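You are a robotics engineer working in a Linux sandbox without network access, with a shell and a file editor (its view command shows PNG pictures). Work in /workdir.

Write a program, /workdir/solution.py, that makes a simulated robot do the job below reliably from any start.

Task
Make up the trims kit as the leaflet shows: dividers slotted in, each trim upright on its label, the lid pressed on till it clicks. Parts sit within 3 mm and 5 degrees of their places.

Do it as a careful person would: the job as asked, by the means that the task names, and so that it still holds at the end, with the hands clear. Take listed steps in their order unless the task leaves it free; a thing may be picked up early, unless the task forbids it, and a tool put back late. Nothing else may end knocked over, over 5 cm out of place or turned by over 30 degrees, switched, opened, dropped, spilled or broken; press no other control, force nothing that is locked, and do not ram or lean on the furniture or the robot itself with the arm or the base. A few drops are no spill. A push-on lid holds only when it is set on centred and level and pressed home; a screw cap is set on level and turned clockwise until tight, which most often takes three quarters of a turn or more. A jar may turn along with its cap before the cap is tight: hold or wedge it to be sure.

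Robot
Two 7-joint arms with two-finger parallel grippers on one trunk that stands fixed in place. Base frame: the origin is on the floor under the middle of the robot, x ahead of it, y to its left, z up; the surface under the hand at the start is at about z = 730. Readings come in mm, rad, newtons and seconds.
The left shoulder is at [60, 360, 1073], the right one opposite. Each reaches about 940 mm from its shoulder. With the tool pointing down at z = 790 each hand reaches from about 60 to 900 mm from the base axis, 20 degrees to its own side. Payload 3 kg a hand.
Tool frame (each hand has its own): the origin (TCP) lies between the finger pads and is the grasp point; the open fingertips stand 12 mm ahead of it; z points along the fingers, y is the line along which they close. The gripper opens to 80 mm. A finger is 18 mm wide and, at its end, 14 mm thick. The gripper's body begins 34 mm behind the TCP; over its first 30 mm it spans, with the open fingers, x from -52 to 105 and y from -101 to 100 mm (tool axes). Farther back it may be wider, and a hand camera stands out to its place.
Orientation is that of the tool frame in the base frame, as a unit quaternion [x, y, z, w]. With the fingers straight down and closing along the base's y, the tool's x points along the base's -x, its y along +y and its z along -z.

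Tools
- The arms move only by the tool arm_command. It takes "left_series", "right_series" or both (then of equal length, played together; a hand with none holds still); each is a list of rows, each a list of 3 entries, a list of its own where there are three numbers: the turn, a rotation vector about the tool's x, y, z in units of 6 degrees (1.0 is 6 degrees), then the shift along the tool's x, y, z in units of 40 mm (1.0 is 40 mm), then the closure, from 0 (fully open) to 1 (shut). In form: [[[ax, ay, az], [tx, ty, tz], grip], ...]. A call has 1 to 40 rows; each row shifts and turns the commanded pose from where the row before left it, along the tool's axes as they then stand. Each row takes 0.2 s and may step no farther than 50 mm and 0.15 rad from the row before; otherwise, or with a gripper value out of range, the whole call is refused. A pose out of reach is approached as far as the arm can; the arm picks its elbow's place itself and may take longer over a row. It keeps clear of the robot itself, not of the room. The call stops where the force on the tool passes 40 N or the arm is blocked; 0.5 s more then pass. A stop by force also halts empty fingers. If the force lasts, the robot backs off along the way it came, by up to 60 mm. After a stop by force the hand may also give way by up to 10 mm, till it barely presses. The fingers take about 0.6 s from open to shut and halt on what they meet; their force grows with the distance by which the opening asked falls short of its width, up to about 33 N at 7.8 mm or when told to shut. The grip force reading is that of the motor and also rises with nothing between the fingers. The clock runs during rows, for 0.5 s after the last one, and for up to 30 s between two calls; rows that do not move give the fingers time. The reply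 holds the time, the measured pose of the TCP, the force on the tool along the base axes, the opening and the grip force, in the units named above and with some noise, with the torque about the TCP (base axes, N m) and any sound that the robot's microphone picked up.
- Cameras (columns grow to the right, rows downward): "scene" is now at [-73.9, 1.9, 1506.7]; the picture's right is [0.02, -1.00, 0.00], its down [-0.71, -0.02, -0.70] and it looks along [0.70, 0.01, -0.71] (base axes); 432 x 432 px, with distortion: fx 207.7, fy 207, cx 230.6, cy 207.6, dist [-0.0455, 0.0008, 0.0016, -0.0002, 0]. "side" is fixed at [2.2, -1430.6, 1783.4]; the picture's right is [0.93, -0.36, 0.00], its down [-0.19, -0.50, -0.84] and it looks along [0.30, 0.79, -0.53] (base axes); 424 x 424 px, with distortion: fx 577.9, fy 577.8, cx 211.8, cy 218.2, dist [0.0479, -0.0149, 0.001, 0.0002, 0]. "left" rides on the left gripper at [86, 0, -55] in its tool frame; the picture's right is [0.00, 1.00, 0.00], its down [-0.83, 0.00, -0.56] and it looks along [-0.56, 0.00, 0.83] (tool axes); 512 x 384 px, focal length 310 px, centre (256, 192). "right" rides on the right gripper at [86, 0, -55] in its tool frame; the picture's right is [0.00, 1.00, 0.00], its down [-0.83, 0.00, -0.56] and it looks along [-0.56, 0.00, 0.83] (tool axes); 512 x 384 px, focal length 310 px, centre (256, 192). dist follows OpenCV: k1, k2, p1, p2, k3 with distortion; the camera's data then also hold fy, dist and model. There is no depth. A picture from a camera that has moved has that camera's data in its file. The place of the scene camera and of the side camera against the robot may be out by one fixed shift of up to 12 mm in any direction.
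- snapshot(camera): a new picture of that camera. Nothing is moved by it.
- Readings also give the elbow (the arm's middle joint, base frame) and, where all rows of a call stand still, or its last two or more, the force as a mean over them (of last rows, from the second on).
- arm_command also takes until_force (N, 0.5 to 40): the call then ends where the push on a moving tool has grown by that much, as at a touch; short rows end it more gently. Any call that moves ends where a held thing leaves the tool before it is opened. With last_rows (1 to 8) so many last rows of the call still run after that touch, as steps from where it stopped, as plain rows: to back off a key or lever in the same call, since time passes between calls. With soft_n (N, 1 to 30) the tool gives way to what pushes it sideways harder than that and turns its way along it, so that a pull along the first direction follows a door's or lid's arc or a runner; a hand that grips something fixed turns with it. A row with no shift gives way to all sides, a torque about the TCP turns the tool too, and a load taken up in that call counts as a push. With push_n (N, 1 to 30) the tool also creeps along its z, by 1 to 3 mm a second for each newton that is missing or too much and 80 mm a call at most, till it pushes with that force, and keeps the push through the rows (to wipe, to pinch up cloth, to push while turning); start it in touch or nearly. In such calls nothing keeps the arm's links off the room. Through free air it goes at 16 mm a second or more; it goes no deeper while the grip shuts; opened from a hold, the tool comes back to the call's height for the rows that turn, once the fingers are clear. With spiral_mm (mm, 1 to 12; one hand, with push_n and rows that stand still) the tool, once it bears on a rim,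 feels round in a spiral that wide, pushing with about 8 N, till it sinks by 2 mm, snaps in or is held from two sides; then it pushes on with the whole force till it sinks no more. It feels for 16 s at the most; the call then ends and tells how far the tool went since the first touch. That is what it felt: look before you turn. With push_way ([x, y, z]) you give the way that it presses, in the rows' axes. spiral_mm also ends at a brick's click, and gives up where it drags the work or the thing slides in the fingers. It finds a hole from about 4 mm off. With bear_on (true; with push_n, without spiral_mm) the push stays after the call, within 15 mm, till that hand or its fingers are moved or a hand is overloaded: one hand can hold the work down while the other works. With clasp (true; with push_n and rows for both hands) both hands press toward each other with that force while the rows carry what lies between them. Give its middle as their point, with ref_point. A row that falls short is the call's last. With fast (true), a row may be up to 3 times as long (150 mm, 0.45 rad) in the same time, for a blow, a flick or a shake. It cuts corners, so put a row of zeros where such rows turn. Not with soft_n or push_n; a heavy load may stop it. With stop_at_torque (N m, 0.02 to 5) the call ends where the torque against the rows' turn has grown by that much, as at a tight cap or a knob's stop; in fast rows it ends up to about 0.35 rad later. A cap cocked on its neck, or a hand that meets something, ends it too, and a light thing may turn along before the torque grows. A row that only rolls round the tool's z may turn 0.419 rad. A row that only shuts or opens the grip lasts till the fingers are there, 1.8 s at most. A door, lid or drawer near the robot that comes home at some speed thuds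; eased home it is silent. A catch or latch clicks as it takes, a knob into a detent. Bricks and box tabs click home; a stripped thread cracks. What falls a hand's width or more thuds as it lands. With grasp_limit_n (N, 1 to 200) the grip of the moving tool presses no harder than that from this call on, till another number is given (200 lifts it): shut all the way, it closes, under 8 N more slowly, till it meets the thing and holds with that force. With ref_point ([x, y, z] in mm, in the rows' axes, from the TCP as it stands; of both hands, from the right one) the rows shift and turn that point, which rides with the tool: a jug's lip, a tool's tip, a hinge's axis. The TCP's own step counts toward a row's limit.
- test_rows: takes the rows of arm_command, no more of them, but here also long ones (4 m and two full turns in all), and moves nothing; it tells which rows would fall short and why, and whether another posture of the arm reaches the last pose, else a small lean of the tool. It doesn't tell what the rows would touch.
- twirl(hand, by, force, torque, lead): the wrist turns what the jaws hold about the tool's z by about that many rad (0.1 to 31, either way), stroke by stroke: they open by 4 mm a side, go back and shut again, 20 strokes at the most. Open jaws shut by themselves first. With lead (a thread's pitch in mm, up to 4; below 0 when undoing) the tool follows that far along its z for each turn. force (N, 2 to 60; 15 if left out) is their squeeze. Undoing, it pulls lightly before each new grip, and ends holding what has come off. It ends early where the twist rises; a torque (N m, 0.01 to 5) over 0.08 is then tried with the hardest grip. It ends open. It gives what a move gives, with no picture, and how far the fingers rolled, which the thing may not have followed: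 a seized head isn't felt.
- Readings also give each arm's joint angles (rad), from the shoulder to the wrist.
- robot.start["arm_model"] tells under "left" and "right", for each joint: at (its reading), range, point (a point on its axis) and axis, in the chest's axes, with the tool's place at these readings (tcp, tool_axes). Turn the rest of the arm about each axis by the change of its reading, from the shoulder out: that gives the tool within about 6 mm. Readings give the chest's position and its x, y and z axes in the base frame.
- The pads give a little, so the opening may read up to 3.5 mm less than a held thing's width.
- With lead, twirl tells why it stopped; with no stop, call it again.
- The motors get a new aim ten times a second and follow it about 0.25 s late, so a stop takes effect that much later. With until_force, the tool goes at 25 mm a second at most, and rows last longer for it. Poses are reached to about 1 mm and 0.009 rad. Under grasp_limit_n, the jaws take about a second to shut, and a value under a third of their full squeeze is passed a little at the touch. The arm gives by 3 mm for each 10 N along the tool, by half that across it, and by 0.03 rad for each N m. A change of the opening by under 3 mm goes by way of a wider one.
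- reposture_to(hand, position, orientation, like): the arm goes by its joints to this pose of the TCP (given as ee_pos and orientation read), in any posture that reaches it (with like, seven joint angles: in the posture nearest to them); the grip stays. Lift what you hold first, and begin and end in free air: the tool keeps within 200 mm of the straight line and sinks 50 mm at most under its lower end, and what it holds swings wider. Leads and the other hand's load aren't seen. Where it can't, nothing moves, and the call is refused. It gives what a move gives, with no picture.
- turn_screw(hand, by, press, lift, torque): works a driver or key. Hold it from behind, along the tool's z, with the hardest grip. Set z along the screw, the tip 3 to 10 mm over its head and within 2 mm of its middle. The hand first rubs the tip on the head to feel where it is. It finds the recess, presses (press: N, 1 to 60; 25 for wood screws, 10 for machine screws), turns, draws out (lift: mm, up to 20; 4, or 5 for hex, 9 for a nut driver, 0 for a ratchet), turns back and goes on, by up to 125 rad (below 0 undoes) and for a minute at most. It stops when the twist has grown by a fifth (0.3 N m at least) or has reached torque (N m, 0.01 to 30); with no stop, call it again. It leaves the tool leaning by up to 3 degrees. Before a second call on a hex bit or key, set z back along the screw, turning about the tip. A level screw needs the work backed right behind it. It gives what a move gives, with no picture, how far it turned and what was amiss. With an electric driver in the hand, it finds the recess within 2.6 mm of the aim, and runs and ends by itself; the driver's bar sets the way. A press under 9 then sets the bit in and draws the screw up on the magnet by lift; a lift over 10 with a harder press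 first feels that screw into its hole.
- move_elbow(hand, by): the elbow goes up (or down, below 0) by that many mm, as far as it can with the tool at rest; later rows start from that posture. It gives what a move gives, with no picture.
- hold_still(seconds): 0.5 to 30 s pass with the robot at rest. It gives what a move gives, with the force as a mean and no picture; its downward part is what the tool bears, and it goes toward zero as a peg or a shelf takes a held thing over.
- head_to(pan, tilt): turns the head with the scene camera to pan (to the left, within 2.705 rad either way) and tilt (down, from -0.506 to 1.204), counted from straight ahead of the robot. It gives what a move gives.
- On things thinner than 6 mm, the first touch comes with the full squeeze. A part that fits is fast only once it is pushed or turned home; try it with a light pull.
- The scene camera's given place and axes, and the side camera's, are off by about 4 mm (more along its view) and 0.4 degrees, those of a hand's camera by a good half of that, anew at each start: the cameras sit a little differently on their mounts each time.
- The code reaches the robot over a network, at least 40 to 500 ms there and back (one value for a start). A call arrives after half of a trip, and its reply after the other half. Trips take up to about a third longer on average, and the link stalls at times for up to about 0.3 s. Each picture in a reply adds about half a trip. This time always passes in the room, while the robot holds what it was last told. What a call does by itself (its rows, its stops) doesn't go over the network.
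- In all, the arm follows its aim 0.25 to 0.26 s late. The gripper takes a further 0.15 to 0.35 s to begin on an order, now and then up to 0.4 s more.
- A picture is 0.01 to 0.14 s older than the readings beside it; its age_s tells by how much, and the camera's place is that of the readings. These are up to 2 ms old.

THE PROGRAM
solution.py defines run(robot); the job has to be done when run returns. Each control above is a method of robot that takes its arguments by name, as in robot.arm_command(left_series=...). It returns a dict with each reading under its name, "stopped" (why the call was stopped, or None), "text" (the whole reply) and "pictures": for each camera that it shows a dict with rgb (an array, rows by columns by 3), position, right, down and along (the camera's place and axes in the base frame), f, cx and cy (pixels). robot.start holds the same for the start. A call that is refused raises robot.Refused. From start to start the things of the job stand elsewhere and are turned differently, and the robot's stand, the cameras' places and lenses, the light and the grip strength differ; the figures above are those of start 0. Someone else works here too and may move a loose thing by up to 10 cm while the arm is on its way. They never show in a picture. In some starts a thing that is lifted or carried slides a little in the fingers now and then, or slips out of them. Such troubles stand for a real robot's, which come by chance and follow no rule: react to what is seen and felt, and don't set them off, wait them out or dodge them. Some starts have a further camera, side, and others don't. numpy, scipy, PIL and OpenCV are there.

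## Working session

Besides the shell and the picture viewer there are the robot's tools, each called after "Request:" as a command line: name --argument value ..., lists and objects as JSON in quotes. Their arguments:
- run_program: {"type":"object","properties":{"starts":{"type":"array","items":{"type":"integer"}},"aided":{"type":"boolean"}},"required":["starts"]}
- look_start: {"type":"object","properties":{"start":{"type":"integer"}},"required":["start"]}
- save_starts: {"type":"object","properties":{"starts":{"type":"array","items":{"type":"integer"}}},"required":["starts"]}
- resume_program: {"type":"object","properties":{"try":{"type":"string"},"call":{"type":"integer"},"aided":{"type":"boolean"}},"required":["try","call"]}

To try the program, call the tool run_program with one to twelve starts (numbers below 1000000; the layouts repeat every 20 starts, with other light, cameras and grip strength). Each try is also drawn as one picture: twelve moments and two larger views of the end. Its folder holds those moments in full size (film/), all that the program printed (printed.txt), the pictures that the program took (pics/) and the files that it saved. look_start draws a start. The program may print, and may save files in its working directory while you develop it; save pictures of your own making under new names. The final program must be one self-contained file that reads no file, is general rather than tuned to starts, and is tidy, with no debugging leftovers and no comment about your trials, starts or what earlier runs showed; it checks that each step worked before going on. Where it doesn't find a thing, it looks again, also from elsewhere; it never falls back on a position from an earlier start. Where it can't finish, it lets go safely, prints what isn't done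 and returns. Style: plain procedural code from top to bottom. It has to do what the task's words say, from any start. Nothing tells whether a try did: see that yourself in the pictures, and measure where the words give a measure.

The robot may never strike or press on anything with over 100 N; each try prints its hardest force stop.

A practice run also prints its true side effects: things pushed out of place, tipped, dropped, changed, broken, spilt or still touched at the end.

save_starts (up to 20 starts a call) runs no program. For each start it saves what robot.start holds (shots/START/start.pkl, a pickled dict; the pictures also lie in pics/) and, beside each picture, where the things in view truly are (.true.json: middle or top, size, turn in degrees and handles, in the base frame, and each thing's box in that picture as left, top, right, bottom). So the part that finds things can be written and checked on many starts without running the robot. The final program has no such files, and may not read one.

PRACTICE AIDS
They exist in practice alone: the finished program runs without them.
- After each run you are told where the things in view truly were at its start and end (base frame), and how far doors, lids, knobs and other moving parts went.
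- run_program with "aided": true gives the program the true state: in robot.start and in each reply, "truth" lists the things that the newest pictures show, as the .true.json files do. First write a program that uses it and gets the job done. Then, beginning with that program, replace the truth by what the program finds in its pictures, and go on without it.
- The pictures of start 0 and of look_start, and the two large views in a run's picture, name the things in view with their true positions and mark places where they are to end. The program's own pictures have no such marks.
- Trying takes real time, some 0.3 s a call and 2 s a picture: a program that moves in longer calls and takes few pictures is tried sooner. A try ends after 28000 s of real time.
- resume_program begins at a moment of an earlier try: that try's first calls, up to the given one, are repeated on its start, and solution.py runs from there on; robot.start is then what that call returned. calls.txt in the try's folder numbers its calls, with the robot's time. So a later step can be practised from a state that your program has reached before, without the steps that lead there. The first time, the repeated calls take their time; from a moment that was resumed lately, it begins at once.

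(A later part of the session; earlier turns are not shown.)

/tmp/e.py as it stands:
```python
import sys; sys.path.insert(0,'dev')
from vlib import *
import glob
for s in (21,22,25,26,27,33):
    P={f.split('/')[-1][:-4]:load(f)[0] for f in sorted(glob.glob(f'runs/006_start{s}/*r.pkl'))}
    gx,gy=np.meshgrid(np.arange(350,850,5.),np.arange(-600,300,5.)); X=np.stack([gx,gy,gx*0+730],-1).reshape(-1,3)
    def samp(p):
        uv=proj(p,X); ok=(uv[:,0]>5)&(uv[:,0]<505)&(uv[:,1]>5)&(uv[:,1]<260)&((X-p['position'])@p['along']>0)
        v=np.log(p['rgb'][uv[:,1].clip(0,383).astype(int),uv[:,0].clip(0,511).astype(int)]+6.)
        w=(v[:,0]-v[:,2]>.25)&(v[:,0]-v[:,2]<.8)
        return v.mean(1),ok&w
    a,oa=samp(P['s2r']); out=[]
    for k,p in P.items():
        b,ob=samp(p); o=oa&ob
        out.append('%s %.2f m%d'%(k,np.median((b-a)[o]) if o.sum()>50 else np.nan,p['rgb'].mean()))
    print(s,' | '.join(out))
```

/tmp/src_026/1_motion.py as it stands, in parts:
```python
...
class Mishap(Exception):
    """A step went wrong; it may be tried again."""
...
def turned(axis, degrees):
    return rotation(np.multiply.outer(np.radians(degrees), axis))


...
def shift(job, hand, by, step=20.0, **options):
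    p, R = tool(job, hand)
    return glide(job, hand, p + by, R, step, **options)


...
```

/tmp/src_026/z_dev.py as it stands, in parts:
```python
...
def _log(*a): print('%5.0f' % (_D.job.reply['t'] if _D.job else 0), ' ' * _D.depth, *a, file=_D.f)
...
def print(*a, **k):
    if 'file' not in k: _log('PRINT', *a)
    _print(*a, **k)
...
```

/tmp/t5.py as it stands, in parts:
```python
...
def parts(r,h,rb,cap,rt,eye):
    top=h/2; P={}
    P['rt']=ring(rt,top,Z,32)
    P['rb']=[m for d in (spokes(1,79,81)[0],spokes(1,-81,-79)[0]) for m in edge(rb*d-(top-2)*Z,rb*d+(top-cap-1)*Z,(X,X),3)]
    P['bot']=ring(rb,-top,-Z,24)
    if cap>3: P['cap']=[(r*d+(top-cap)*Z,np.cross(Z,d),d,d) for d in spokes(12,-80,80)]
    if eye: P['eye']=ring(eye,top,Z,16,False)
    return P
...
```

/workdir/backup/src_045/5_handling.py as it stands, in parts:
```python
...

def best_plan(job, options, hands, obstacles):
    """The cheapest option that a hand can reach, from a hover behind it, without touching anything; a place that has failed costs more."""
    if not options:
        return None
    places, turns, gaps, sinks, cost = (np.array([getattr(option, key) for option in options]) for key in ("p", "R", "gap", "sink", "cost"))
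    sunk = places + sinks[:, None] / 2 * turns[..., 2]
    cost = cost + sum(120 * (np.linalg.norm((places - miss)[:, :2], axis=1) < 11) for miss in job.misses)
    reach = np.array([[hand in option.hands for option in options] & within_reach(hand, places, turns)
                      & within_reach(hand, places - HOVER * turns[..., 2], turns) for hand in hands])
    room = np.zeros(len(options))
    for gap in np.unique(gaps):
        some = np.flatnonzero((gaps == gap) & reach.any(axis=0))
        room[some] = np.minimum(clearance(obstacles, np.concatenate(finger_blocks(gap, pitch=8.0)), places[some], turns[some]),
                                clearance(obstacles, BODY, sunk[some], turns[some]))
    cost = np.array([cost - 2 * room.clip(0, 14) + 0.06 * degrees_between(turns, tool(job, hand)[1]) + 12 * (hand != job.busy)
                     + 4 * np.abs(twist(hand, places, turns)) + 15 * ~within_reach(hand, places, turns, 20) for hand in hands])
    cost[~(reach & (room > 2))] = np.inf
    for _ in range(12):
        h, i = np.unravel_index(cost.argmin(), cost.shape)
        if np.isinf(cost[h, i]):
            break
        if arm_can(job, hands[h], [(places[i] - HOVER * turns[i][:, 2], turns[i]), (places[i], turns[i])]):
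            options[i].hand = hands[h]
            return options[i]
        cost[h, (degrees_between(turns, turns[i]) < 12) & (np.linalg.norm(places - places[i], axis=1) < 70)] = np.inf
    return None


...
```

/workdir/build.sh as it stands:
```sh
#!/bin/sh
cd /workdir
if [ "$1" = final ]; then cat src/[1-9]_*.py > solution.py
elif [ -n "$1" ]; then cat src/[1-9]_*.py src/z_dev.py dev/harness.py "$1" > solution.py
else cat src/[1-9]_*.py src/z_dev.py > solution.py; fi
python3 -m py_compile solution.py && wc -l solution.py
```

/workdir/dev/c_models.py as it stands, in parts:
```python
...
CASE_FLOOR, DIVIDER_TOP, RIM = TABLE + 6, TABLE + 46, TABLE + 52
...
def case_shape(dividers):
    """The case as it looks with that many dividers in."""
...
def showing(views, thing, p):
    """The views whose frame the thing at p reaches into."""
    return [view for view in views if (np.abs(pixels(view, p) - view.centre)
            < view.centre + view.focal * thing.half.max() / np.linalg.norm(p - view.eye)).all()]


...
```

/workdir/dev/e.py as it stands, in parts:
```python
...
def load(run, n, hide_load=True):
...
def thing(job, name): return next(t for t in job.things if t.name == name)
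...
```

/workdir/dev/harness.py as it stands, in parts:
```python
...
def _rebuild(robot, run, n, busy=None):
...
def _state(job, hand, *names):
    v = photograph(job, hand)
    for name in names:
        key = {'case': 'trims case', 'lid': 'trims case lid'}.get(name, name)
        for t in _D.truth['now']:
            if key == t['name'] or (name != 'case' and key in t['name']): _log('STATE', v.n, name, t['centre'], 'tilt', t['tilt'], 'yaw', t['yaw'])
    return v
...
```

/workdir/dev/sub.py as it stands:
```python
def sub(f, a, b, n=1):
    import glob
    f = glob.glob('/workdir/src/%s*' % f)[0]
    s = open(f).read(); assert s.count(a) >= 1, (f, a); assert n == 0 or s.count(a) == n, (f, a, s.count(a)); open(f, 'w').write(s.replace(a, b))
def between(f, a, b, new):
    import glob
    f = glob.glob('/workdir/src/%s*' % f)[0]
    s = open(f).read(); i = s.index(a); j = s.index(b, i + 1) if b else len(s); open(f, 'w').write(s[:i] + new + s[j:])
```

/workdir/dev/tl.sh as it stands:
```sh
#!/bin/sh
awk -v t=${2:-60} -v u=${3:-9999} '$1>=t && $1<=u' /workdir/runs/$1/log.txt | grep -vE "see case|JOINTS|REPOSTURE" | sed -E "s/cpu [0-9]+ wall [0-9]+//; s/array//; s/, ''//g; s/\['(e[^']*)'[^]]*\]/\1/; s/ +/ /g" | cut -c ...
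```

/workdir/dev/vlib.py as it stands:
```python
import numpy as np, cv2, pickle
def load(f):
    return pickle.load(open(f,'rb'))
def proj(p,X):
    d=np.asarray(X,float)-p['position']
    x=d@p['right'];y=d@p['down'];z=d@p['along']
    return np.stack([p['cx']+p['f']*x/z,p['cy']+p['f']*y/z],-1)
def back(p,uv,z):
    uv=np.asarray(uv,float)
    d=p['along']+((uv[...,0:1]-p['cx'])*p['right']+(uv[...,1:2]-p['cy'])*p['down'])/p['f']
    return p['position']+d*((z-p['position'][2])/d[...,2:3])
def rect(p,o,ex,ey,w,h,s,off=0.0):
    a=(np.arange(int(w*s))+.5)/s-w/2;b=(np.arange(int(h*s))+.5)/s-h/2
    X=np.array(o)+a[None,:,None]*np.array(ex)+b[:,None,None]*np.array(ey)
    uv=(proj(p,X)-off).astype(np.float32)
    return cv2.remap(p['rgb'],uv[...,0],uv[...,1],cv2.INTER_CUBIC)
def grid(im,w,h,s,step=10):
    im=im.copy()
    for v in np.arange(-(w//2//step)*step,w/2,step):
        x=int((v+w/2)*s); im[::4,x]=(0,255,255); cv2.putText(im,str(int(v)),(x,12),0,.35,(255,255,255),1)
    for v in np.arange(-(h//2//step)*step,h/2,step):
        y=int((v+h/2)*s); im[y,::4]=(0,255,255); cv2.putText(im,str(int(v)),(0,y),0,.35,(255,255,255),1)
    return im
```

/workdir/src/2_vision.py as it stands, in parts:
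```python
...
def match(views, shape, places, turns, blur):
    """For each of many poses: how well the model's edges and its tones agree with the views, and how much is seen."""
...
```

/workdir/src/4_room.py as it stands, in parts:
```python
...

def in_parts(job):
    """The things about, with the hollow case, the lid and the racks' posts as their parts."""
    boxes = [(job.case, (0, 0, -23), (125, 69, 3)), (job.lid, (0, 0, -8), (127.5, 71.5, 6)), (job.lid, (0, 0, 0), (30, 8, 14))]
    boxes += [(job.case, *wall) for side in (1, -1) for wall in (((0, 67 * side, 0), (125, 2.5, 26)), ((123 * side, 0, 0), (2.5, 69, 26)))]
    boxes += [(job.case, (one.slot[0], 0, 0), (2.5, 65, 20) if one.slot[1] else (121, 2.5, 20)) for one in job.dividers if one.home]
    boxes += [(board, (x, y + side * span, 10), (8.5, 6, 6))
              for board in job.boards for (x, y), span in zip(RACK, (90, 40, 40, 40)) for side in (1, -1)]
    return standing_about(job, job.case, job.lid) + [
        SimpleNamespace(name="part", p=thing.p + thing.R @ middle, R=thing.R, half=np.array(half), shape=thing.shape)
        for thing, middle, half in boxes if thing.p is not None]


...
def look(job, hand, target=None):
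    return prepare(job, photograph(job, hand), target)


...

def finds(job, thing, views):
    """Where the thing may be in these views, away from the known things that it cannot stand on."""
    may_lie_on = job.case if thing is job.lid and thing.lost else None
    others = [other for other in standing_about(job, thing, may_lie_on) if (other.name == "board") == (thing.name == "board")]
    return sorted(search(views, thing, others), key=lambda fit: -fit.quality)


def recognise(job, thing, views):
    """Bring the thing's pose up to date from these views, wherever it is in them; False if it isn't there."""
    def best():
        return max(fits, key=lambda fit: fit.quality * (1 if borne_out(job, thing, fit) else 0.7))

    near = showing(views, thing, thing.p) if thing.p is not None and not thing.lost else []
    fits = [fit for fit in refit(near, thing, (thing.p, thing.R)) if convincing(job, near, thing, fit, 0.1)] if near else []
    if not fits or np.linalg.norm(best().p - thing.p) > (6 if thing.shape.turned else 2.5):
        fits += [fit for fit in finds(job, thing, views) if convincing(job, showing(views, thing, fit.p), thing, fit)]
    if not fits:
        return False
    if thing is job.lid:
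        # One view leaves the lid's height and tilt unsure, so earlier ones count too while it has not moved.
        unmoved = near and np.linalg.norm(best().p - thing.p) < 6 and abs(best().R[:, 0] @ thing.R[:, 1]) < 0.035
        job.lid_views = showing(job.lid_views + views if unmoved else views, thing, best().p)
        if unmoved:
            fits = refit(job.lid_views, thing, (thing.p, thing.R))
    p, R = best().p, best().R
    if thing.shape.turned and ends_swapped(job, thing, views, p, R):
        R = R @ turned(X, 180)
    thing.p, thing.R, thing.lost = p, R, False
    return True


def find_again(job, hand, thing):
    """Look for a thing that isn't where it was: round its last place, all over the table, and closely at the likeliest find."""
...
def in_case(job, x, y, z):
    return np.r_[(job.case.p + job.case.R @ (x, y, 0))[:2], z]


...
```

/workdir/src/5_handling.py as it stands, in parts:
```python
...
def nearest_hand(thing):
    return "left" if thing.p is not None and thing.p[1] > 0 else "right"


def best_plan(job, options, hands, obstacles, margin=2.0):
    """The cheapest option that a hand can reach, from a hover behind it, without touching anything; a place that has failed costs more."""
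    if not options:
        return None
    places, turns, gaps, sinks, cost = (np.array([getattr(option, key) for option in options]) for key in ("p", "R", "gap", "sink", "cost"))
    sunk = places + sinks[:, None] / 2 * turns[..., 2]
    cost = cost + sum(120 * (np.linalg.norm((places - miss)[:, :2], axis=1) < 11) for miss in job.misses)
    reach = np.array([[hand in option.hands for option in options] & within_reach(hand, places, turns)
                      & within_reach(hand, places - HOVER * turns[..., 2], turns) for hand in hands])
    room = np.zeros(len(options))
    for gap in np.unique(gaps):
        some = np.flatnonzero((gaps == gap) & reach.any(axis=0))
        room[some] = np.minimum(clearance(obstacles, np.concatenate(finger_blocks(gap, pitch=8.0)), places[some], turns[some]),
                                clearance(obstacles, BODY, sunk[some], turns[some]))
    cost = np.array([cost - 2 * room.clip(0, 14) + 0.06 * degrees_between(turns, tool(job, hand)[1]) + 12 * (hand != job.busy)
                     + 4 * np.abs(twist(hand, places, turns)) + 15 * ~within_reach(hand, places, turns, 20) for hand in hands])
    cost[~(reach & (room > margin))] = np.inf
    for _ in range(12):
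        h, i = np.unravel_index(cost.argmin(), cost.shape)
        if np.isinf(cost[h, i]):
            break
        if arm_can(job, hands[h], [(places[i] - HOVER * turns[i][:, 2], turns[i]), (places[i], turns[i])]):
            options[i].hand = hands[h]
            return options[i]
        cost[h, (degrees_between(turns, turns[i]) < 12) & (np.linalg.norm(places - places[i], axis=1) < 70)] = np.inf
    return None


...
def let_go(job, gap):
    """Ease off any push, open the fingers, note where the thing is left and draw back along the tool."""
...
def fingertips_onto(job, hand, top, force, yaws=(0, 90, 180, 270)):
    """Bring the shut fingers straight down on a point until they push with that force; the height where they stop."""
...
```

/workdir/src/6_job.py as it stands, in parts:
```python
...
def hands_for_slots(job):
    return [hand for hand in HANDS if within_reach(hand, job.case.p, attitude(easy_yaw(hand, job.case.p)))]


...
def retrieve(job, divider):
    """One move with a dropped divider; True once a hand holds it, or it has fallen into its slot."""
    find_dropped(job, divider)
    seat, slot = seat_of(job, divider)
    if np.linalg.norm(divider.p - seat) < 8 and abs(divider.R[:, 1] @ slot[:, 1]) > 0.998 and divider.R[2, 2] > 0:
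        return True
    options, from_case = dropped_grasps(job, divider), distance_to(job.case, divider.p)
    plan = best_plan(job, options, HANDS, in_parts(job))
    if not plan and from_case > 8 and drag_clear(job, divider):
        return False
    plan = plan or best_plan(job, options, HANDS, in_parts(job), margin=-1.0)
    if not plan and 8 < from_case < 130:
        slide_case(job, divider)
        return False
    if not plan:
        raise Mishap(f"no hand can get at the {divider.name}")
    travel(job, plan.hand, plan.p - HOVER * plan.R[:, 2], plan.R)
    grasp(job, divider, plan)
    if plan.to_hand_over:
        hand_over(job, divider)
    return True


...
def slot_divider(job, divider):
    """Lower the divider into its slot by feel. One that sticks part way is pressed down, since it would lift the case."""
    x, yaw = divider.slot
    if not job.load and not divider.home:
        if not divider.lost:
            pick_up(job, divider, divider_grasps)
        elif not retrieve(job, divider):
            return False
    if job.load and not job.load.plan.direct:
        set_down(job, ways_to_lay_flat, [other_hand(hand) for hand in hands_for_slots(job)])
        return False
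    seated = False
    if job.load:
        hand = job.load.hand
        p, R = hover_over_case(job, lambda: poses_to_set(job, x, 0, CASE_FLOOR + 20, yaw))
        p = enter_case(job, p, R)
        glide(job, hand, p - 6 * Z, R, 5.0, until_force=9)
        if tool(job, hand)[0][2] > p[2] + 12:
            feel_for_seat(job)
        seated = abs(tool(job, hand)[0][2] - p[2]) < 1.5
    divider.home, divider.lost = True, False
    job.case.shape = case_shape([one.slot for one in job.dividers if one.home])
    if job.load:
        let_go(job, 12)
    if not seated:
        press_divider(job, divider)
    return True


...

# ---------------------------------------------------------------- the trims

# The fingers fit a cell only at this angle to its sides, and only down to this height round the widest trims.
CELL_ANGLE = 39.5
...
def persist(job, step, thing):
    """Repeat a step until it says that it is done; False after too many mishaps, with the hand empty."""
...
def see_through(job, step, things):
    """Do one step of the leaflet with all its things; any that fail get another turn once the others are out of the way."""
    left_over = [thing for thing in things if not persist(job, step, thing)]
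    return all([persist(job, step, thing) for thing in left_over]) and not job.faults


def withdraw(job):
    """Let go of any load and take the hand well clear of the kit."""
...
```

```bash
cd /workdir; sed -n '1,11p;22,82p' src/3_models.py; sed -n '/^def hull_of/,/^def tumbles/p' src/3_models.py
```

```text
# ---------------------------------------------------------------- the things of the job

BOARD = TABLE + 8
CASE_FLOOR, DIVIDER_TOP, RIM = TABLE + 6, TABLE + 46, TABLE + 52
CELL_X, CELL_Y = (-91.7, -30.5, 30.5, 91.7), 33.8
SLOTS = (-61.0, 0.0, 61.0)
# The places in the dividers' rack, from the middle of its board; the long one comes first.
RACK = ((-125, 0), (-92, 60), (-62, -60), (-32, 60))
# In the leaflet's order: the trim, its make, its colour, and the column and row of its label.

def new_thing(name, half, shape, rests, **more):
    """`rests` lists how it can lie: the tilt about its y axis in degrees and the height of its middle."""
    facts = dict(p=None, R=None, supports=(TABLE, BOARD), rests_after_fall=rests, yaw_range=180.0, seeds=6000, two_ended=False,
                 groove=None, lost=False, home=False, stops=[])
    return SimpleNamespace(name=name, half=np.array(half, float), shape=shape, rests=rests, **{**facts, **more})


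def trim_thing(name, make, colour, cell):
    radius, height, cap, foot, body, face, circles = MAKES[make]
    top = height / 2
    two_ended = make in ("spool", "roll")
    side_tone = {"tube": "white", "pot": "grey"}.get(make, colour)
    edges, spots = [], []
    for d in spokes(2, -160, 160):
        edges += edge(body * d - (top - 2) * Z, body * d + (top - cap - 1) * Z, (X, X), 3)
    for end in (1, -1):
        full = end > 0 or two_ended
        edges += ring(face if full else foot, end * top, end * Z, 28)
        edges += [mark for circle in circles if full for mark in ring(circle, end * top, end * Z, 10, False)]
        tone = "white" if make == "spool" else colour if full else "grey"
        spots += [((max(circles, default=0) + face) / 2 * d + end * top * Z, end * Z, tone)
                  for d in spokes(10 if full and make != "spool" else 2)]
        if make == "spool":
            marks = 4 if colour == "white" else 16
            edges += [(radius * d + end * (top - cap) * Z, np.cross(Z, d), end * Z, end * Z) for d in spokes(marks, -65, 65)]
            edges += [(12.8 * d + end * (top - cap) * Z, np.cross(Z, d), -end * Z, -end * Z) for d in spokes(marks, -60, 60)]
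    if make == "tin":
        edges += ring(radius, top - 1, Z, 28)
    if not two_ended:
        edges += [(radius * d + (top - cap) * Z, np.cross(Z, d), d, d) for d in spokes(10, -80, 80)]
        spots += [(radius * d + (top - cap / 2) * Z, d, colour) for d in spokes(6, -60, 60)]
    spots += [(body * d + z * Z, d, side_tone) for d in spokes(3, -50, 50)
              for z in np.linspace(7 - top, top - cap - 7, 4 if two_ended else 2)]
    rests = [(0, top), (90, radius)]
    groove = make == "tin" and model([(body * d + z * Z, np.cross(Z, d), d, d) for d in spokes(16, -65, 65) for z in (5, 7)], spots, True)
    shape, in_cell = (model(*([mark for mark in marks if mark[0][2] > lowest] for marks in (edges, spots)), True, make == "tin")
                      for lowest in (-np.inf, top - 12))
    return new_thing(name, (radius, radius, top), shape, rests, rests_after_fall=rests + [(180, top)] * (make in ("tube", "pot")),
                     seeds=2500, two_ended=two_ended, groove=groove, colour=colour, cell=cell, in_cell=in_cell, width=2 * radius,
                     opaque=[cylinder(radius + 2, top + 2)])


def case_shape(slots):
    """The case as it looks with dividers in these slots."""
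    edges = outline(-125, 125, -69, 69, 26) + outline(-122.1, 122.1, -66.1, 66.1, 26)
    edges += outline(-125, 125, -69, 69, -26, -Z, 12)
    spots = [(mark[0], Z, "case") for mark in outline(-123.5, 123.5, -67.5, 67.5, 26, pitch=25)]
    for _, _, colour, column, row in KIT:
        x, y = (column - 1.5) * 61.05, row * 33.85
        edges += outline(x - 24.9, x + 24.9, y - 25.65, y + 25.65, -19.6, pitch=16 if slots else 8)
        spots += [((x + a, y + b, -19.6), Z, colour) for a in (-15, 15) for b in (-17, 0)]
    for x, yaw in slots:
        along, across = (118 * X, Y) if yaw == 0 else (62 * Y, X)
        ends = [np.array([x, 0, 20]) + side * along for side in (1, -1)]
        edges += [mark for side in (1.6, -1.6) for mark in edge(ends[0] + side * across, ends[1] + side * across, pitch=9)]
        spots += [(mark[0], Z, "cream") for mark in edge(*ends, pitch=20)]
    return model(edges, spots)


def divider_sides(half_length, notches, notched_edge):
def hull_of(trim):
    return trim.p + trim.opaque[0] @ trim.R.T


def showing(views, thing, p):
    """The views whose frame the thing at p reaches into."""
    return [view for view in views if (np.abs(pixels(view, p) - view.centre)
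            < view.centre + view.focal * thing.half.max() / np.linalg.norm(p - view.eye)).all()]


def tilt_of(R):
    return np.degrees(np.arccos(np.clip(R[2, 2], -1, 1)))


def nearest_eye(views, p):
    return min((view.eye for view in views), key=lambda eye: np.linalg.norm(p - eye))


def rest_on(views, thing, fit, tilt, height):
    """The fit again, with the thing held to that tilt and its middle to that height."""
    heading = fit.R[:, 2] if tilt else fit.R[:, 0]
    R = rotation(Z * np.arctan2(heading[1], heading[0])) @ rotation(Y * np.radians(tilt))
    ray = fit.p - nearest_eye(views, fit.p)
    turn = 0 if thing.shape.turned and tilt != 90 else 40 / thing.half.max()
    return polish(views, thing.shape, (fit.p + ray * (height - fit.p[2]) / ray[2], R), (1, 1, 0, 0, 0, turn),
                  blurs=(1, 1, 1, 0, 0, 0, 0, 0), crowd=80)


def propped(views, lid, fit, count=4000):
    """For each of some heights, the likeliest pose of the lid with its handle on the same sight line and a side or end propped up."""
    supports = CHANCE.choice(lid.supports, count)
    slopes = CHANCE.choice([(34, 0), (0, 22), (4, 0)], count) * CHANCE.uniform(-1, 1, (count, 1)) * (supports < RIM)[:, None]
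    angles = np.c_[slopes, np.full(count, np.degrees(np.arctan2(fit.R[1, 0], fit.R[0, 0])))]
    turns = Rotation.from_euler("xyz", CHANCE.normal(angles, (1, 1, 2)), degrees=True).as_matrix()
    eye = nearest_eye(views, fit.p)
    ray = fit.p + 10 * fit.R[:, 2] - eye
    heights = supports + np.abs(turns[:, 2]) @ lid.half + 10 * turns[:, 2, 2]
    places = eye + np.outer((heights - eye[2]) / ray[2], ray) - 10 * turns[..., 2] + CHANCE.normal(0, 2.5, (count, 3))
    worth = merit(*match(views, lid.shape.sketch, places, turns, 3)[:2])
    bands = np.digitize(places[:, 2], TABLE + np.array([28, 40, 58]))
    return [(places[i], turns[i]) for i in (np.argmax(worth + 9 * (bands == band)) for band in range(4))]


def toppled(views, trim, fit, count=4000):
    """The likeliest poses of the trim near the same sight line: on end, and lying with its top to each of four sides."""
    rests = [(*rest, heading) for rest in trim.rests for heading in range(0, 360, 90 if rest[0] == 90 else 360)]
    picks = CHANCE.integers(len(rests), size=count)
    tilts, heights, headings = np.array(rests)[picks].T
    turns = Rotation.from_euler("yz", np.c_[tilts, headings + 90 * CHANCE.random(count)], degrees=True).as_matrix()
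    ray = fit.p - nearest_eye(views, fit.p)
    rises = CHANCE.choice(trim.supports, count) + heights - fit.p[2]
    places = fit.p + np.outer(rises / ray[2], ray) + CHANCE.normal(0, (4, 4, 0), (count, 3))
    worth = merit(*match(views, trim.shape.sketch, places, turns, 2)[:2])
    return [(places[i], turns[i]) for i in (np.argmax(worth + 9 * (picks == pick)) for pick in range(len(rests)))]


def slide_about(views, thing, pose, spread):
    """A fit on the level, and a second one if the thing looks likelier farther along its length, where its edges repeat."""
    fit = polish(views, thing.shape, pose, spread, crowd=120)
    places = fit.p + np.outer(np.arange(-25, 26), fit.R[:, 0])
    best = places[merit(*match(views, thing.shape, places, np.tile(fit.R, (len(places), 1, 1)), 1)[:2]).argmax()]
    if np.linalg.norm(best - fit.p) < 3:
        return [fit]
    return [fit, polish(views, thing.shape, (best, fit.R), np.array(spread) / 3, blurs=(1, 1, 1, 0, 0, 0, 0, 0), crowd=80)]


def refit(views, thing, pose, loose=3.0):
    """Fits of the thing near the given pose; those in which it has only slid, or rests flat, count for more."""
    turn = min(8.0, 35 * loose / thing.half.max())
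    slid = [] if thing.shape.turned else slide_about(views, thing, pose, (loose, loose, 0, 0, 0, turn))
    if len(thing.supports) == 1:
        return slid
    tip = turn if thing.shape.turned else 1.5
    spread, blurs = (loose, loose, loose, tip, tip, 0 if thing.shape.turned else turn), (2,) * 4 + (1,) * 5 + (0,) * 9
    fits = [polish(views, thing.shape, pose, spread, pose[1], blurs)]
    if not thing.shape.turned or fits[0].edges < 0.7:
        seeds = (toppled if thing.shape.turned else propped)(views, thing, fits[0])
        fits += [polish(views, thing.shape, seed, spread, seed[1], blurs) for seed in seeds]
    for fit in fits:
        if tilt_of(fit.R) > (90 if thing.two_ended else 135 if thing.groove else 180):
            fit.R = fit.R @ rotation(np.pi * X)
        askew = min(abs(tilt_of(fit.R) - tilt) for tilt, _ in thing.rests)
        fit.quality *= 0.75 if thing.shape.turned and askew < 11 else 0.88
    best = max(fits, key=lambda fit: fit.merit)
    return slid + fits + [rest_on(views, thing, best, tilt, support + height) for tilt, height in thing.rests for support in thing.supports
                          if abs(tilt_of(best.R) - tilt) < 35 and abs(support + height - best.p[2]) < 14]


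def in_work_area(p):
    return (np.abs(p[..., :2] - (690, 0)) < (410, 720)).all(axis=-1)


def sighted(view, columns, rows):
    """Where the sight lines through these pixels come down among the things on the table."""
    rays = np.c_[(np.c_[columns, rows] - view.centre) / view.focal, np.ones(len(rows))] @ view.axes
    return view.eye + rays * (TABLE + 22 - view.eye[2]) / np.minimum(rays[:, 2:], -1e-3)


def guesses(view, thing, others):
    """Poses that put some spot of the thing onto a pixel of its tone."""
    shape, tones = thing.shape, view.tones[1::2, 1::2].reshape(-1, 4) / UNIT
    rows, columns = np.mgrid[1:view.tones.shape[0]:2, 1:view.tones.shape[1]:2].reshape(2, -1)
    spots = CHANCE.integers(len(shape.tones), size=len(tones))
    lit = tones[:, :3] - shape.turned * CHANCE.random((len(tones), 1), np.float32) * SIDE_SHADE
    fitting = likeness(lit, shape.tones[spots]) * tones[:, 3] > np.maximum(0.35, likeness(tones, TONES["wood"]))
    ground = sighted(view, columns[fitting], rows[fitting])
    rays, wanted = ground - view.eye, in_work_area(ground)
    for other in others:
        wanted[wanted] = distance_to(other, ground[wanted]) > (14 if other.half[2] > 22 else 2)
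    if wanted.sum() < 4:
        return np.zeros((0, 3)), np.zeros((0, 3, 3))
    pick = CHANCE.choice(np.flatnonzero(wanted), min(thing.seeds, thing.seeds * wanted.sum() // 150))
    rests = thing.rests + ([thing.rests[0], (22, thing.rests[0][1])] if shape.turned else [])
    tilts, heights = np.array(rests, float)[CHANCE.integers(len(rests), size=len(pick))].T
    yaws = CHANCE.uniform(-thing.yaw_range, thing.yaw_range, len(pick))
    turns = Rotation.from_euler("yz", np.c_[tilts, yaws], degrees=True).as_matrix()
    arms = turns @ shape.points[shape.count + spots[fitting][pick], :, None]
    levels = CHANCE.choice(thing.supports, len(pick)) + heights + arms[:, 2, 0]
    return view.eye + rays[pick] * ((levels - view.eye[2]) / rays[pick, 2])[:, None] - arms[..., 0], turns


def apart(thing, pose, other_pose):
    """Whether two poses of a thing are too far from each other to be the same find."""
    return (np.abs((other_pose[0] - pose[0]) @ pose[1]) > 0.7 * thing.half + 6).any()


def wood_share(views, p, radius):
    """How much of a circle round p looks like bare wood, in the view that shows most of it so."""
    circle = np.r_[p[:2], TABLE + 4] + radius * spokes(24)
    shares = [0.0]
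    for view in views:
        u, v = pixels(view, circle).astype(np.float32).T[:, None]
        seen = sample(view.tones, u, v)[0]
        shares.append(((likeness(seen, TONES["wood"]) > 0.3) * seen[:, 3]).sum() / max(seen[:, 3].sum(), 12))
    return max(shares)


def outline_share(views, trim, fit):
    """Along how much of the trim's outline, where that is in sight, the views show an edge."""
    rims, backed, in_sight = fit.p + cylinder(*(trim.half[1:] - 0.4)) @ fit.R.T, 0.0, 1.0
    for view in views:
        corners = cv2.convexHull(pixels(view, rims).astype(np.float32))[:, 0].T
        ways = np.roll(corners, -1, axis=1) - corners
        u, v = corners[..., None] + ways[..., None] * np.linspace(0.1, 0.9, 5, dtype=np.float32)
        seen = sample(view.edges[1], u, v)
        lengths = seen[..., 2] * np.hypot(*ways)[:, None]
        backed += lengths[agreement(seen, *ways[..., None]) > 0.15].sum()
        in_sight += lengths.sum()
    return backed / in_sight


def plausible(views, thing, p, others):
    """Whether the thing can be at p: at a height where it may rest, and not within another thing."""
    heights = [height for _, height in thing.rests]
    return (in_work_area(p) and TABLE + min(heights) - 5 < p[2] < max(thing.supports) + max(heights) + 14
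            and all(distance_to(other, p) > 6 for other in others)
            and (not thing.shape.turned or wood_share(views, p, 45) > 0.25))


def search(views, thing, others, leads=10):
    """Where the thing may be in these views, away from the other things."""
    if thing.shape.turned:
        views = [hide(view, [hull_of(other) for other in others if other.shape.turned and (other.p - view.eye) @ view.axes[2] > 30])
                 for view in views]
    found = []
    for view in views:
        places, turns = guesses(view, thing, others)
        for shape, keep in ((thing.shape.sketch.sketch, 300), (thing.shape, 100)) if len(places) else ():
            edges, tones, share = match([view], shape, places, turns, 2 + (thing.half[1] > 60))
            worth = (edges + 0.1) * tones * np.minimum(1, share / 0.25)
            best = np.argsort(-worth)[:keep]
            worth, places, turns = worth[best], places[best], turns[best]
        found += zip(worth, places, turns) if len(places) else []
    starts = []
    for _, p, R in sorted(found, key=lambda lead: -lead[0]):
        if (len(starts) < leads and sum(not apart(thing, start, (p, R)) for start in starts) < 4
                and plausible(views, thing, p, others)):
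            starts.append((p, R))
    turn = min(15.0, 200 / thing.half.max())
    spread = (4, 4, 3, turn, turn, 0) if thing.shape.turned else (6, 6, 0, 0, 0, turn)
    rough = [polish(showing(views, thing, p), thing.shape, (p, R), spread, R if thing.shape.turned else np.eye(3),
                    blurs=(3, 3, 2, 2, 2, 1, 1, 1), crowd=64) for p, R in starts]
    chosen = []
    for lead in sorted(rough, key=lambda one: -one.quality):
        if len(chosen) < max(2, leads // 5) and all(apart(thing, pose, (lead.p, lead.R)) for pose in chosen):
            chosen.append((lead.p, lead.R))
    fits = [fit for pose in chosen for fit in refit(showing(views, thing, pose[0]) or views, thing, pose, 2.0)]
    return [fit for fit in fits if plausible(views, thing, fit.p, others)]


def tumbles(view, divider, reach, count=30000):
```

```bash
cd /workdir; cat > dev/d19.py <<'EOF'
import sys,re,os; sys.path.insert(0,'/workdir/dev')
from e import *
rows=[]; first=[]
for f in sorted(glob.glob('runs/04[24]*/log.txt'))+['runs/047_start175/log.txt']:
    run=f.split('/')[1]; y0=None
    for l in open(f):
        m=re.match(r'\s*(\d+)\s+see case \[(.*?)\] True \[(.*?)\] .*? yaw (-?[\d.]+) ',l)
        if not m: continue
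        ns=[int(x) for x in m.group(2).split(',')]
        if ns==[1,2]: ns=list(range(1,13))
        elif len(ns)==2: ns.append(ns[1]+1)
        p=np.array([float(x) for x in m.group(3).split()]); yaw=float(m.group(4))
        y0=yaw if y0 is None else y0
        if abs((yaw-y0+180)%360-180)>90: yaw+=180
        L=[load(run,n) for n in ns]; job=L[0][0]
        views=showing([v for _,v in L],job.case,p)
        t=match(views,job.case.shape,np.array([p,p]),turned(Z,(yaw,yaw+180)),0)[1]
        (first if len(ns)==12 else rows).append((round(t[0]-t[1],3),round(t[0],2),run,ns[0]))
print(len(rows)); print(sorted(rows)[:12]); print(sorted(first)[:5])
EOF
python3 dev/d19.py | sed 's/np.float64//g'
python3 - <<'EOF'
import glob,re
for f in sorted(glob.glob('/workdir/runs/0*/log.txt')):
    last=None; slid=False
    for l in open(f):
        if 'SLIDE' in l: slid=True
        m=re.match(r'\s*(\d+)\s+see case \[(.*?)\] True \[(.*?)\] .*? yaw (-?[\d.]+) ',l)
        if m:
            p=[float(x) for x in m.group(3).split()]; y=float(m.group(4))
            if last and not slid and abs(p[0]-last[0][0])+abs(p[1]-last[0][1])>25: print(f[14:26],m.group(1),round(p[0]-last[0][0]),round(p[1]-last[0][1]),round(y-last[1]))
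            last=p,y
EOF
```

```text
549
[((-0.045), (0.41), '044_start165', 51), ((-0.04), (0.36), '042_start128', 70), ((-0.035), (0.38), '044_start147', 59), ((-0.033), (0.41), '042_start128', 61), ((-0.032), (0.28), '047_start175', 48), ((-0.024), (0.41), '044_start161', 61), ((-0.017), (0.37), '044_start139', 70), ((-0.016), (0.41), '044_start149', 40), ((-0.009), (0.38), '044_start161', 65), ((-0.007), (0.33), '042_start127', 60), ((-0.005), (0.3), '044_start153', 54), ((-0.005), (0.45), '044_start162', 79)]
[((0.254), (0.62), '047_start175', 1)]
010_start4/l 127 81 -34 5
011_start10/ 324 -44 -90 199
011_start3/l 170 -31 -18 0
014_start14/ 125 -71 -60 0
014_start3/l 112 -30 -17 0
018_start10/ 202 -67 30 -152
018_start10/ 280 25 -225 60
026_start42/ 721 19 12 -4
029_start62/ 952 -41 207 90
033_start0/l 315 14 57 -7
033_start0/l 317 21 54 -8
041_start126 96 -7 -54 0
045_start160 148 -66 2 8
```

```bash
cd /workdir; sh dev/tl.sh 047_start177 228 241 | cut -c1-150; grep -c "PRINT" runs/047_start177/log.txt; sed -n '/^def tumbles/,/^def search_dropped/p' src/3_models.py | head -30
```

```text
 228 dropped [31, 32, 33] 120 (([ 595.9, -106.5, 738.2]), 'e0.64 t0.62 s2.06 tilt 89', 'ERR [-1.1 0.5 1.2] tilt 90 yaw -90.0')
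 228 dropped_in (([ 595.9, -106.5, 738.2]), 'e0.64 t0.62 s2.06 tilt 89', 'ERR [-1.1 0.5 1.2] tilt 90 yaw -90.0')
 228 plan 248 None
 228 plan 248 ('right', ([596.1, -54.6, 754.4]), 'lean 1 gap 48 cost 72', 'endwise', 'onward')
 238 REPLY ['stopped in row 1 (right hand): the force on the tool passed its limit at 40 N (the readings are from after the stop); the commanded pose 
 238 stop right [596.2, -53.7, 794.7] [0.7, -0.6, 0.9] gap 47.9
 240 PRINT stopped in row 1 (right hand): the force on the tool passed its limit at 40 N (the readings are from after the stop); the commanded pose is
 240 SLOT_DIVIDER short divider 
 240 RETRIEVE short divider 
18
def tumbles(view, divider, reach, count=30000):
    """Poses of a dropped divider, within reach of its last place, that lay a long side along some edge in the view."""
    field = view.edges[2] / UNIT
    creamy = cv2.dilate(likeness(view.tones[..., :3] / UNIT - 0.3 * SIDE_SHADE, TONES["cream"]), np.ones((5, 5))) > 0.2
    rows, columns = np.nonzero(creamy & (np.hypot(field[..., 0], field[..., 1]) > 0.4))
    normal = np.arctan2(field[rows, columns, 1], field[rows, columns, 0]) / 2
    here, onward = (sighted(view, columns - step * np.sin(normal), rows + step * np.cos(normal)) for step in (0, 3))
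    wanted = np.flatnonzero(in_work_area(here) & (np.linalg.norm(here - divider.p, axis=1) < reach + divider.half[0]))
    pick = CHANCE.choice(wanted, count if len(wanted) else 0)

    def any_of(*spans):
        return CHANCE.choice(spans, (len(pick), 1)) * CHANCE.uniform(-1, 1, (len(pick), 1))

    rays, ways = here[pick] - view.eye, onward[pick] - here[pick]
    ways = ways / np.linalg.norm(ways, axis=1)[:, None] + any_of(0.05, 0.6, 0.6) * rays / rays[:, 2:]
    slopes, yaws = np.arctan2(ways[:, 2], np.hypot(ways[:, 0], ways[:, 1])), np.arctan2(ways[:, 1], ways[:, 0])
    turns = Rotation.from_euler("xyz", np.c_[any_of(0.3, 2.2, 2.2, 2.2), -slopes, yaws]).as_matrix()
    arms = any_of(divider.half[0]) * turns[..., 0] + 20 * turns[..., 2]
    levels = CHANCE.choice([TABLE, BOARD, BOARD, DIVIDER_TOP - 4], len(pick)) + np.abs(turns[:, 2]) @ divider.half + arms[:, 2]
    places = view.eye + rays * ((levels - view.eye[2]) / rays[:, 2])[:, None] - arms
    near = np.linalg.norm(places - divider.p, axis=1) < reach
    return places[near], turns[near]


def search_dropped(views, divider, others, reach, brood=8):
```

```bash
cd /workdir; python3 - <<'EOF'
import sys; sys.path.insert(0,'dev')
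from sub import *
sub('5', 'def best_plan(job, options, hands, obstacles, margin=2.0):', 'def best_plan(job, options, hands, obstacles):')
sub('5', '(room > margin))] = np.inf', '(room > 2))] = np.inf')
sub('6', 'in_parts(job), margin=-1.0)', 'in_parts(job, 3.0))')
sub('4', '''def in_parts(job):
    """The things about, with the hollow case, the lid and the racks' posts as their parts."""''',
'''def in_parts(job, graze=0.0):
    """The things about, with the hollow case, the lid and the racks' posts as their parts; a finger may graze a post by so much."""''')
sub('4', '(x, y + side * span, 10), (8.5, 6, 6))', '(x, y + side * span, 10), np.subtract((8.5, 6, 6), graze))')
sub('4', '''def finds(job, thing, views):''', '''def case_reversed(case, views, p, R):
    """Whether a fit has the case end for end. It stands the same way round as before, unless its labels clearly say otherwise."""
    as_fitted, other_way = match(showing(views, case, p), case.shape, np.array([p, p]), R @ turned(Z, (0, 180)), 0)[1]
    return other_way - as_fitted > 0.13 * np.sign(R[:, 0] @ case.R[:, 0])


def finds(job, thing, views):''')
sub('4', '''        R = R @ turned(X, 180)
    thing.p, thing.R, thing.lost = p, R, False''', '''        R = R @ turned(X, 180)
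    if thing is job.case and case_reversed(thing, views, p, R):
        R = R @ turned(Z, 180)
    thing.p, thing.R, thing.lost = p, R, False''')
between('6', '''    divider.home, divider.lost = True, False
''', '''

# ---------------------------------------------------------------- the trims''', '''    note_slotted(job, divider, True)
    if job.load:
        let_go(job, 12)
    if not seated and not press_divider(job, divider):
        note_slotted(job, divider, False)
        raise Mishap(f"the {divider.name} is not right down in its slot")
    return True


def note_slotted(job, divider, slotted):
    divider.home, divider.lost = slotted, not slotted
    job.case.shape = case_shape([one.slot for one in job.dividers if one.home])


def press_divider(job, divider):
    """Press a divider down near both ends and feel whether its top is then at the right height."""
    x, yaw = divider.slot
    hand = job.busy if job.busy in hands_for_slots(job) else nearest_hand(job.case)
    for tolerance in (1.5, 1.5, 3.0):
        if not recognise(job, job.case, [look(job, hand)]):
            find_again(job, hand, job.case)
        heights = [fingertips_onto(job, hand, in_case(job, x + along * (yaw == 0), along * (yaw != 0), DIVIDER_TOP), 16, (yaw + 90, yaw - 90))
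                   for along in (0.65 * divider.half[0], -0.65 * divider.half[0])]
        shift(job, hand, 45 * Z)
        if np.abs(np.array(heights) - DIVIDER_TOP).max() < tolerance:
            return True
    return False
''')
sub('6', 'for thing in left_over]) and not job.faults', 'for thing in left_over])')
EOF
grep -n "faults" src/*.py; sed -n '/^def slot_divider/,/^def note_slotted/p' src/6_job.py; grep -n "" runs/047_start176/calls.txt | awk -F'[ \t]+' '{print}' | grep -E " 6(0[4-9]|1[0-9]|20)\." | head -12
```

```text
src/6_job.py:463:            job.faults.append(f"the {trim.name} does not stand squarely on its label")
src/6_job.py:509:                          mount={}, survey=[], lid_views=[], misses=[], faults=[], clicked=False)
src/6_job.py:567:    job.faults += [f"the {thing.name} is not in place" for thing in job.dividers + job.trims + [job.lid] if not thing.home]
src/6_job.py:568:    print("Not done: " + "; ".join(job.faults) if job.faults else "The kit is made up and the lid has clicked on.")
def slot_divider(job, divider):
    """Lower the divider into its slot by feel. One that sticks part way is pressed down, since it would lift the case."""
    x, yaw = divider.slot
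    if not job.load and not divider.home:
        if not divider.lost:
            pick_up(job, divider, divider_grasps)
        elif not retrieve(job, divider):
            return False
    if job.load and not job.load.plan.direct:
        set_down(job, ways_to_lay_flat, [other_hand(hand) for hand in hands_for_slots(job)])
        return False
    seated = False
    if job.load:
        hand = job.load.hand
        p, R = hover_over_case(job, lambda: poses_to_set(job, x, 0, CASE_FLOOR + 20, yaw))
        p = enter_case(job, p, R)
        glide(job, hand, p - 6 * Z, R, 5.0, until_force=9)
        if tool(job, hand)[0][2] > p[2] + 12:
            feel_for_seat(job)
        seated = abs(tool(job, hand)[0][2] - p[2]) < 1.5
    note_slotted(job, divider, True)
    if job.load:
        let_go(job, 12)
    if not seated and not press_divider(job, divider):
        note_slotted(job, divider, False)
        raise Mishap(f"the {divider.name} is not right down in its slot")
    return True


def note_slotted(job, divider, slotted):
330:330 604.3 s arm_command
331:331 605.6 s arm_command
332:332 607.9 s arm_command
333:333 611.3 s arm_command
334:334 615.9 s reposture_to
335:335 620.4 s arm_command
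336:336 620.5 s snapshot
```

```bash
cd /workdir; cat > dev/x12.py <<'EOF'
def run(robot):
    job = _rebuild(robot, '047_start176', 53)
    d = job.load.thing; d.lost = True
    _state(job, 'left', 'short divider')
    _log('DONE', persist(job, slot_divider, d))
    withdraw(job)
EOF
./build.sh dev/x12.py
```

```text
2049 solution.py
```

Request:
resume_program --try "047_start176" --call 336 --aided true

```text
start 176: the program ran to its end; ended at 748 s after 67 calls; force stops 0; side effects: none; picture: runs/048_start176/film.png
truly, at the start (base frame, mm): trims case middle [486.0, -7.0, 756.0], turned 160.0 degrees; long divider middle [558.0, -305.0, 758.0], turned -90.0 degrees; short divider middle [591.0, -245.0, 758.0], turned -90.0 degrees; short divider middle [621.0, -365.0, 758.0], turned -90.0 degrees; short divider middle [651.0, -245.0, 758.0], turned -90.0 degrees; small white spool middle [428.0, 496.0, 749.0], turned -86.0 degrees; small red spool middle [663.0, 236.0, 757.0], turned 111.0 degrees; small blue spool middle [466.0, 303.0, 749.0], turned -22.0 degrees; needle tube middle [804.0, 379.0, 757.0], turned -123.0 degrees; elastic roll middle [445.0, 203.0, 745.0], turned -68.0 degrees; size label roll middle [835.0, 274.0, 751.0], turned -107.0 degrees; orange button pot middle [724.0, 210.0, 756.0], turned 179.0 degrees; press stud tin middle [744.0, -65.0, 744.0], turned 58.0 degrees; trims case lid middle [751.0, -305.0, 752.0], turned -90.0 degrees; small pink spool middle [578.0, 359.0, 757.0], turned -90.0 degrees; trims kit parts board middle [683.0, 325.0, 734.0], turned -90.0 degrees
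truly, at the end (base frame, mm): trims case middle [485.0, -11.0, 756.0], turned 160.0 degrees; long divider middle [485.0, -11.0, 756.0], turned -20.0 degrees; short divider middle [543.0, -32.0, 756.0], turned -110.0 degrees; short divider middle [485.0, -11.0, 756.0], turned 70.0 degrees; short divider middle [428.0, 10.0, 756.0], turned 71.0 degrees; small white spool middle [428.0, 496.0, 749.0], turned -86.0 degrees; small red spool middle [663.0, 236.0, 757.0], turned 111.0 degrees; small blue spool middle [466.0, 303.0, 749.0], turned -22.0 degrees; needle tube middle [804.0, 379.0, 757.0], turned -123.0 degrees; elastic roll middle [445.0, 203.0, 745.0], turned -68.0 degrees; size label roll middle [835.0, 274.0, 751.0], turned -107.0 degrees; orange button pot middle [724.0, 210.0, 756.0], turned 179.0 degrees; press stud tin middle [744.0, -65.0, 744.0], turned 58.0 degrees; trims case lid middle [746.0, -301.0, 752.0], turned -91.0 degrees; small pink spool middle [578.0, 359.0, 757.0], turned -90.0 degrees; purple button pot middle [653.0, 427.0, 756.0], turned -90.0 degrees
the short divider is not right down in its slot; trying again
```

```bash
cd /workdir; ./build.sh; cp -r src backup/src_049
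```

```text
1988 solution.py
```

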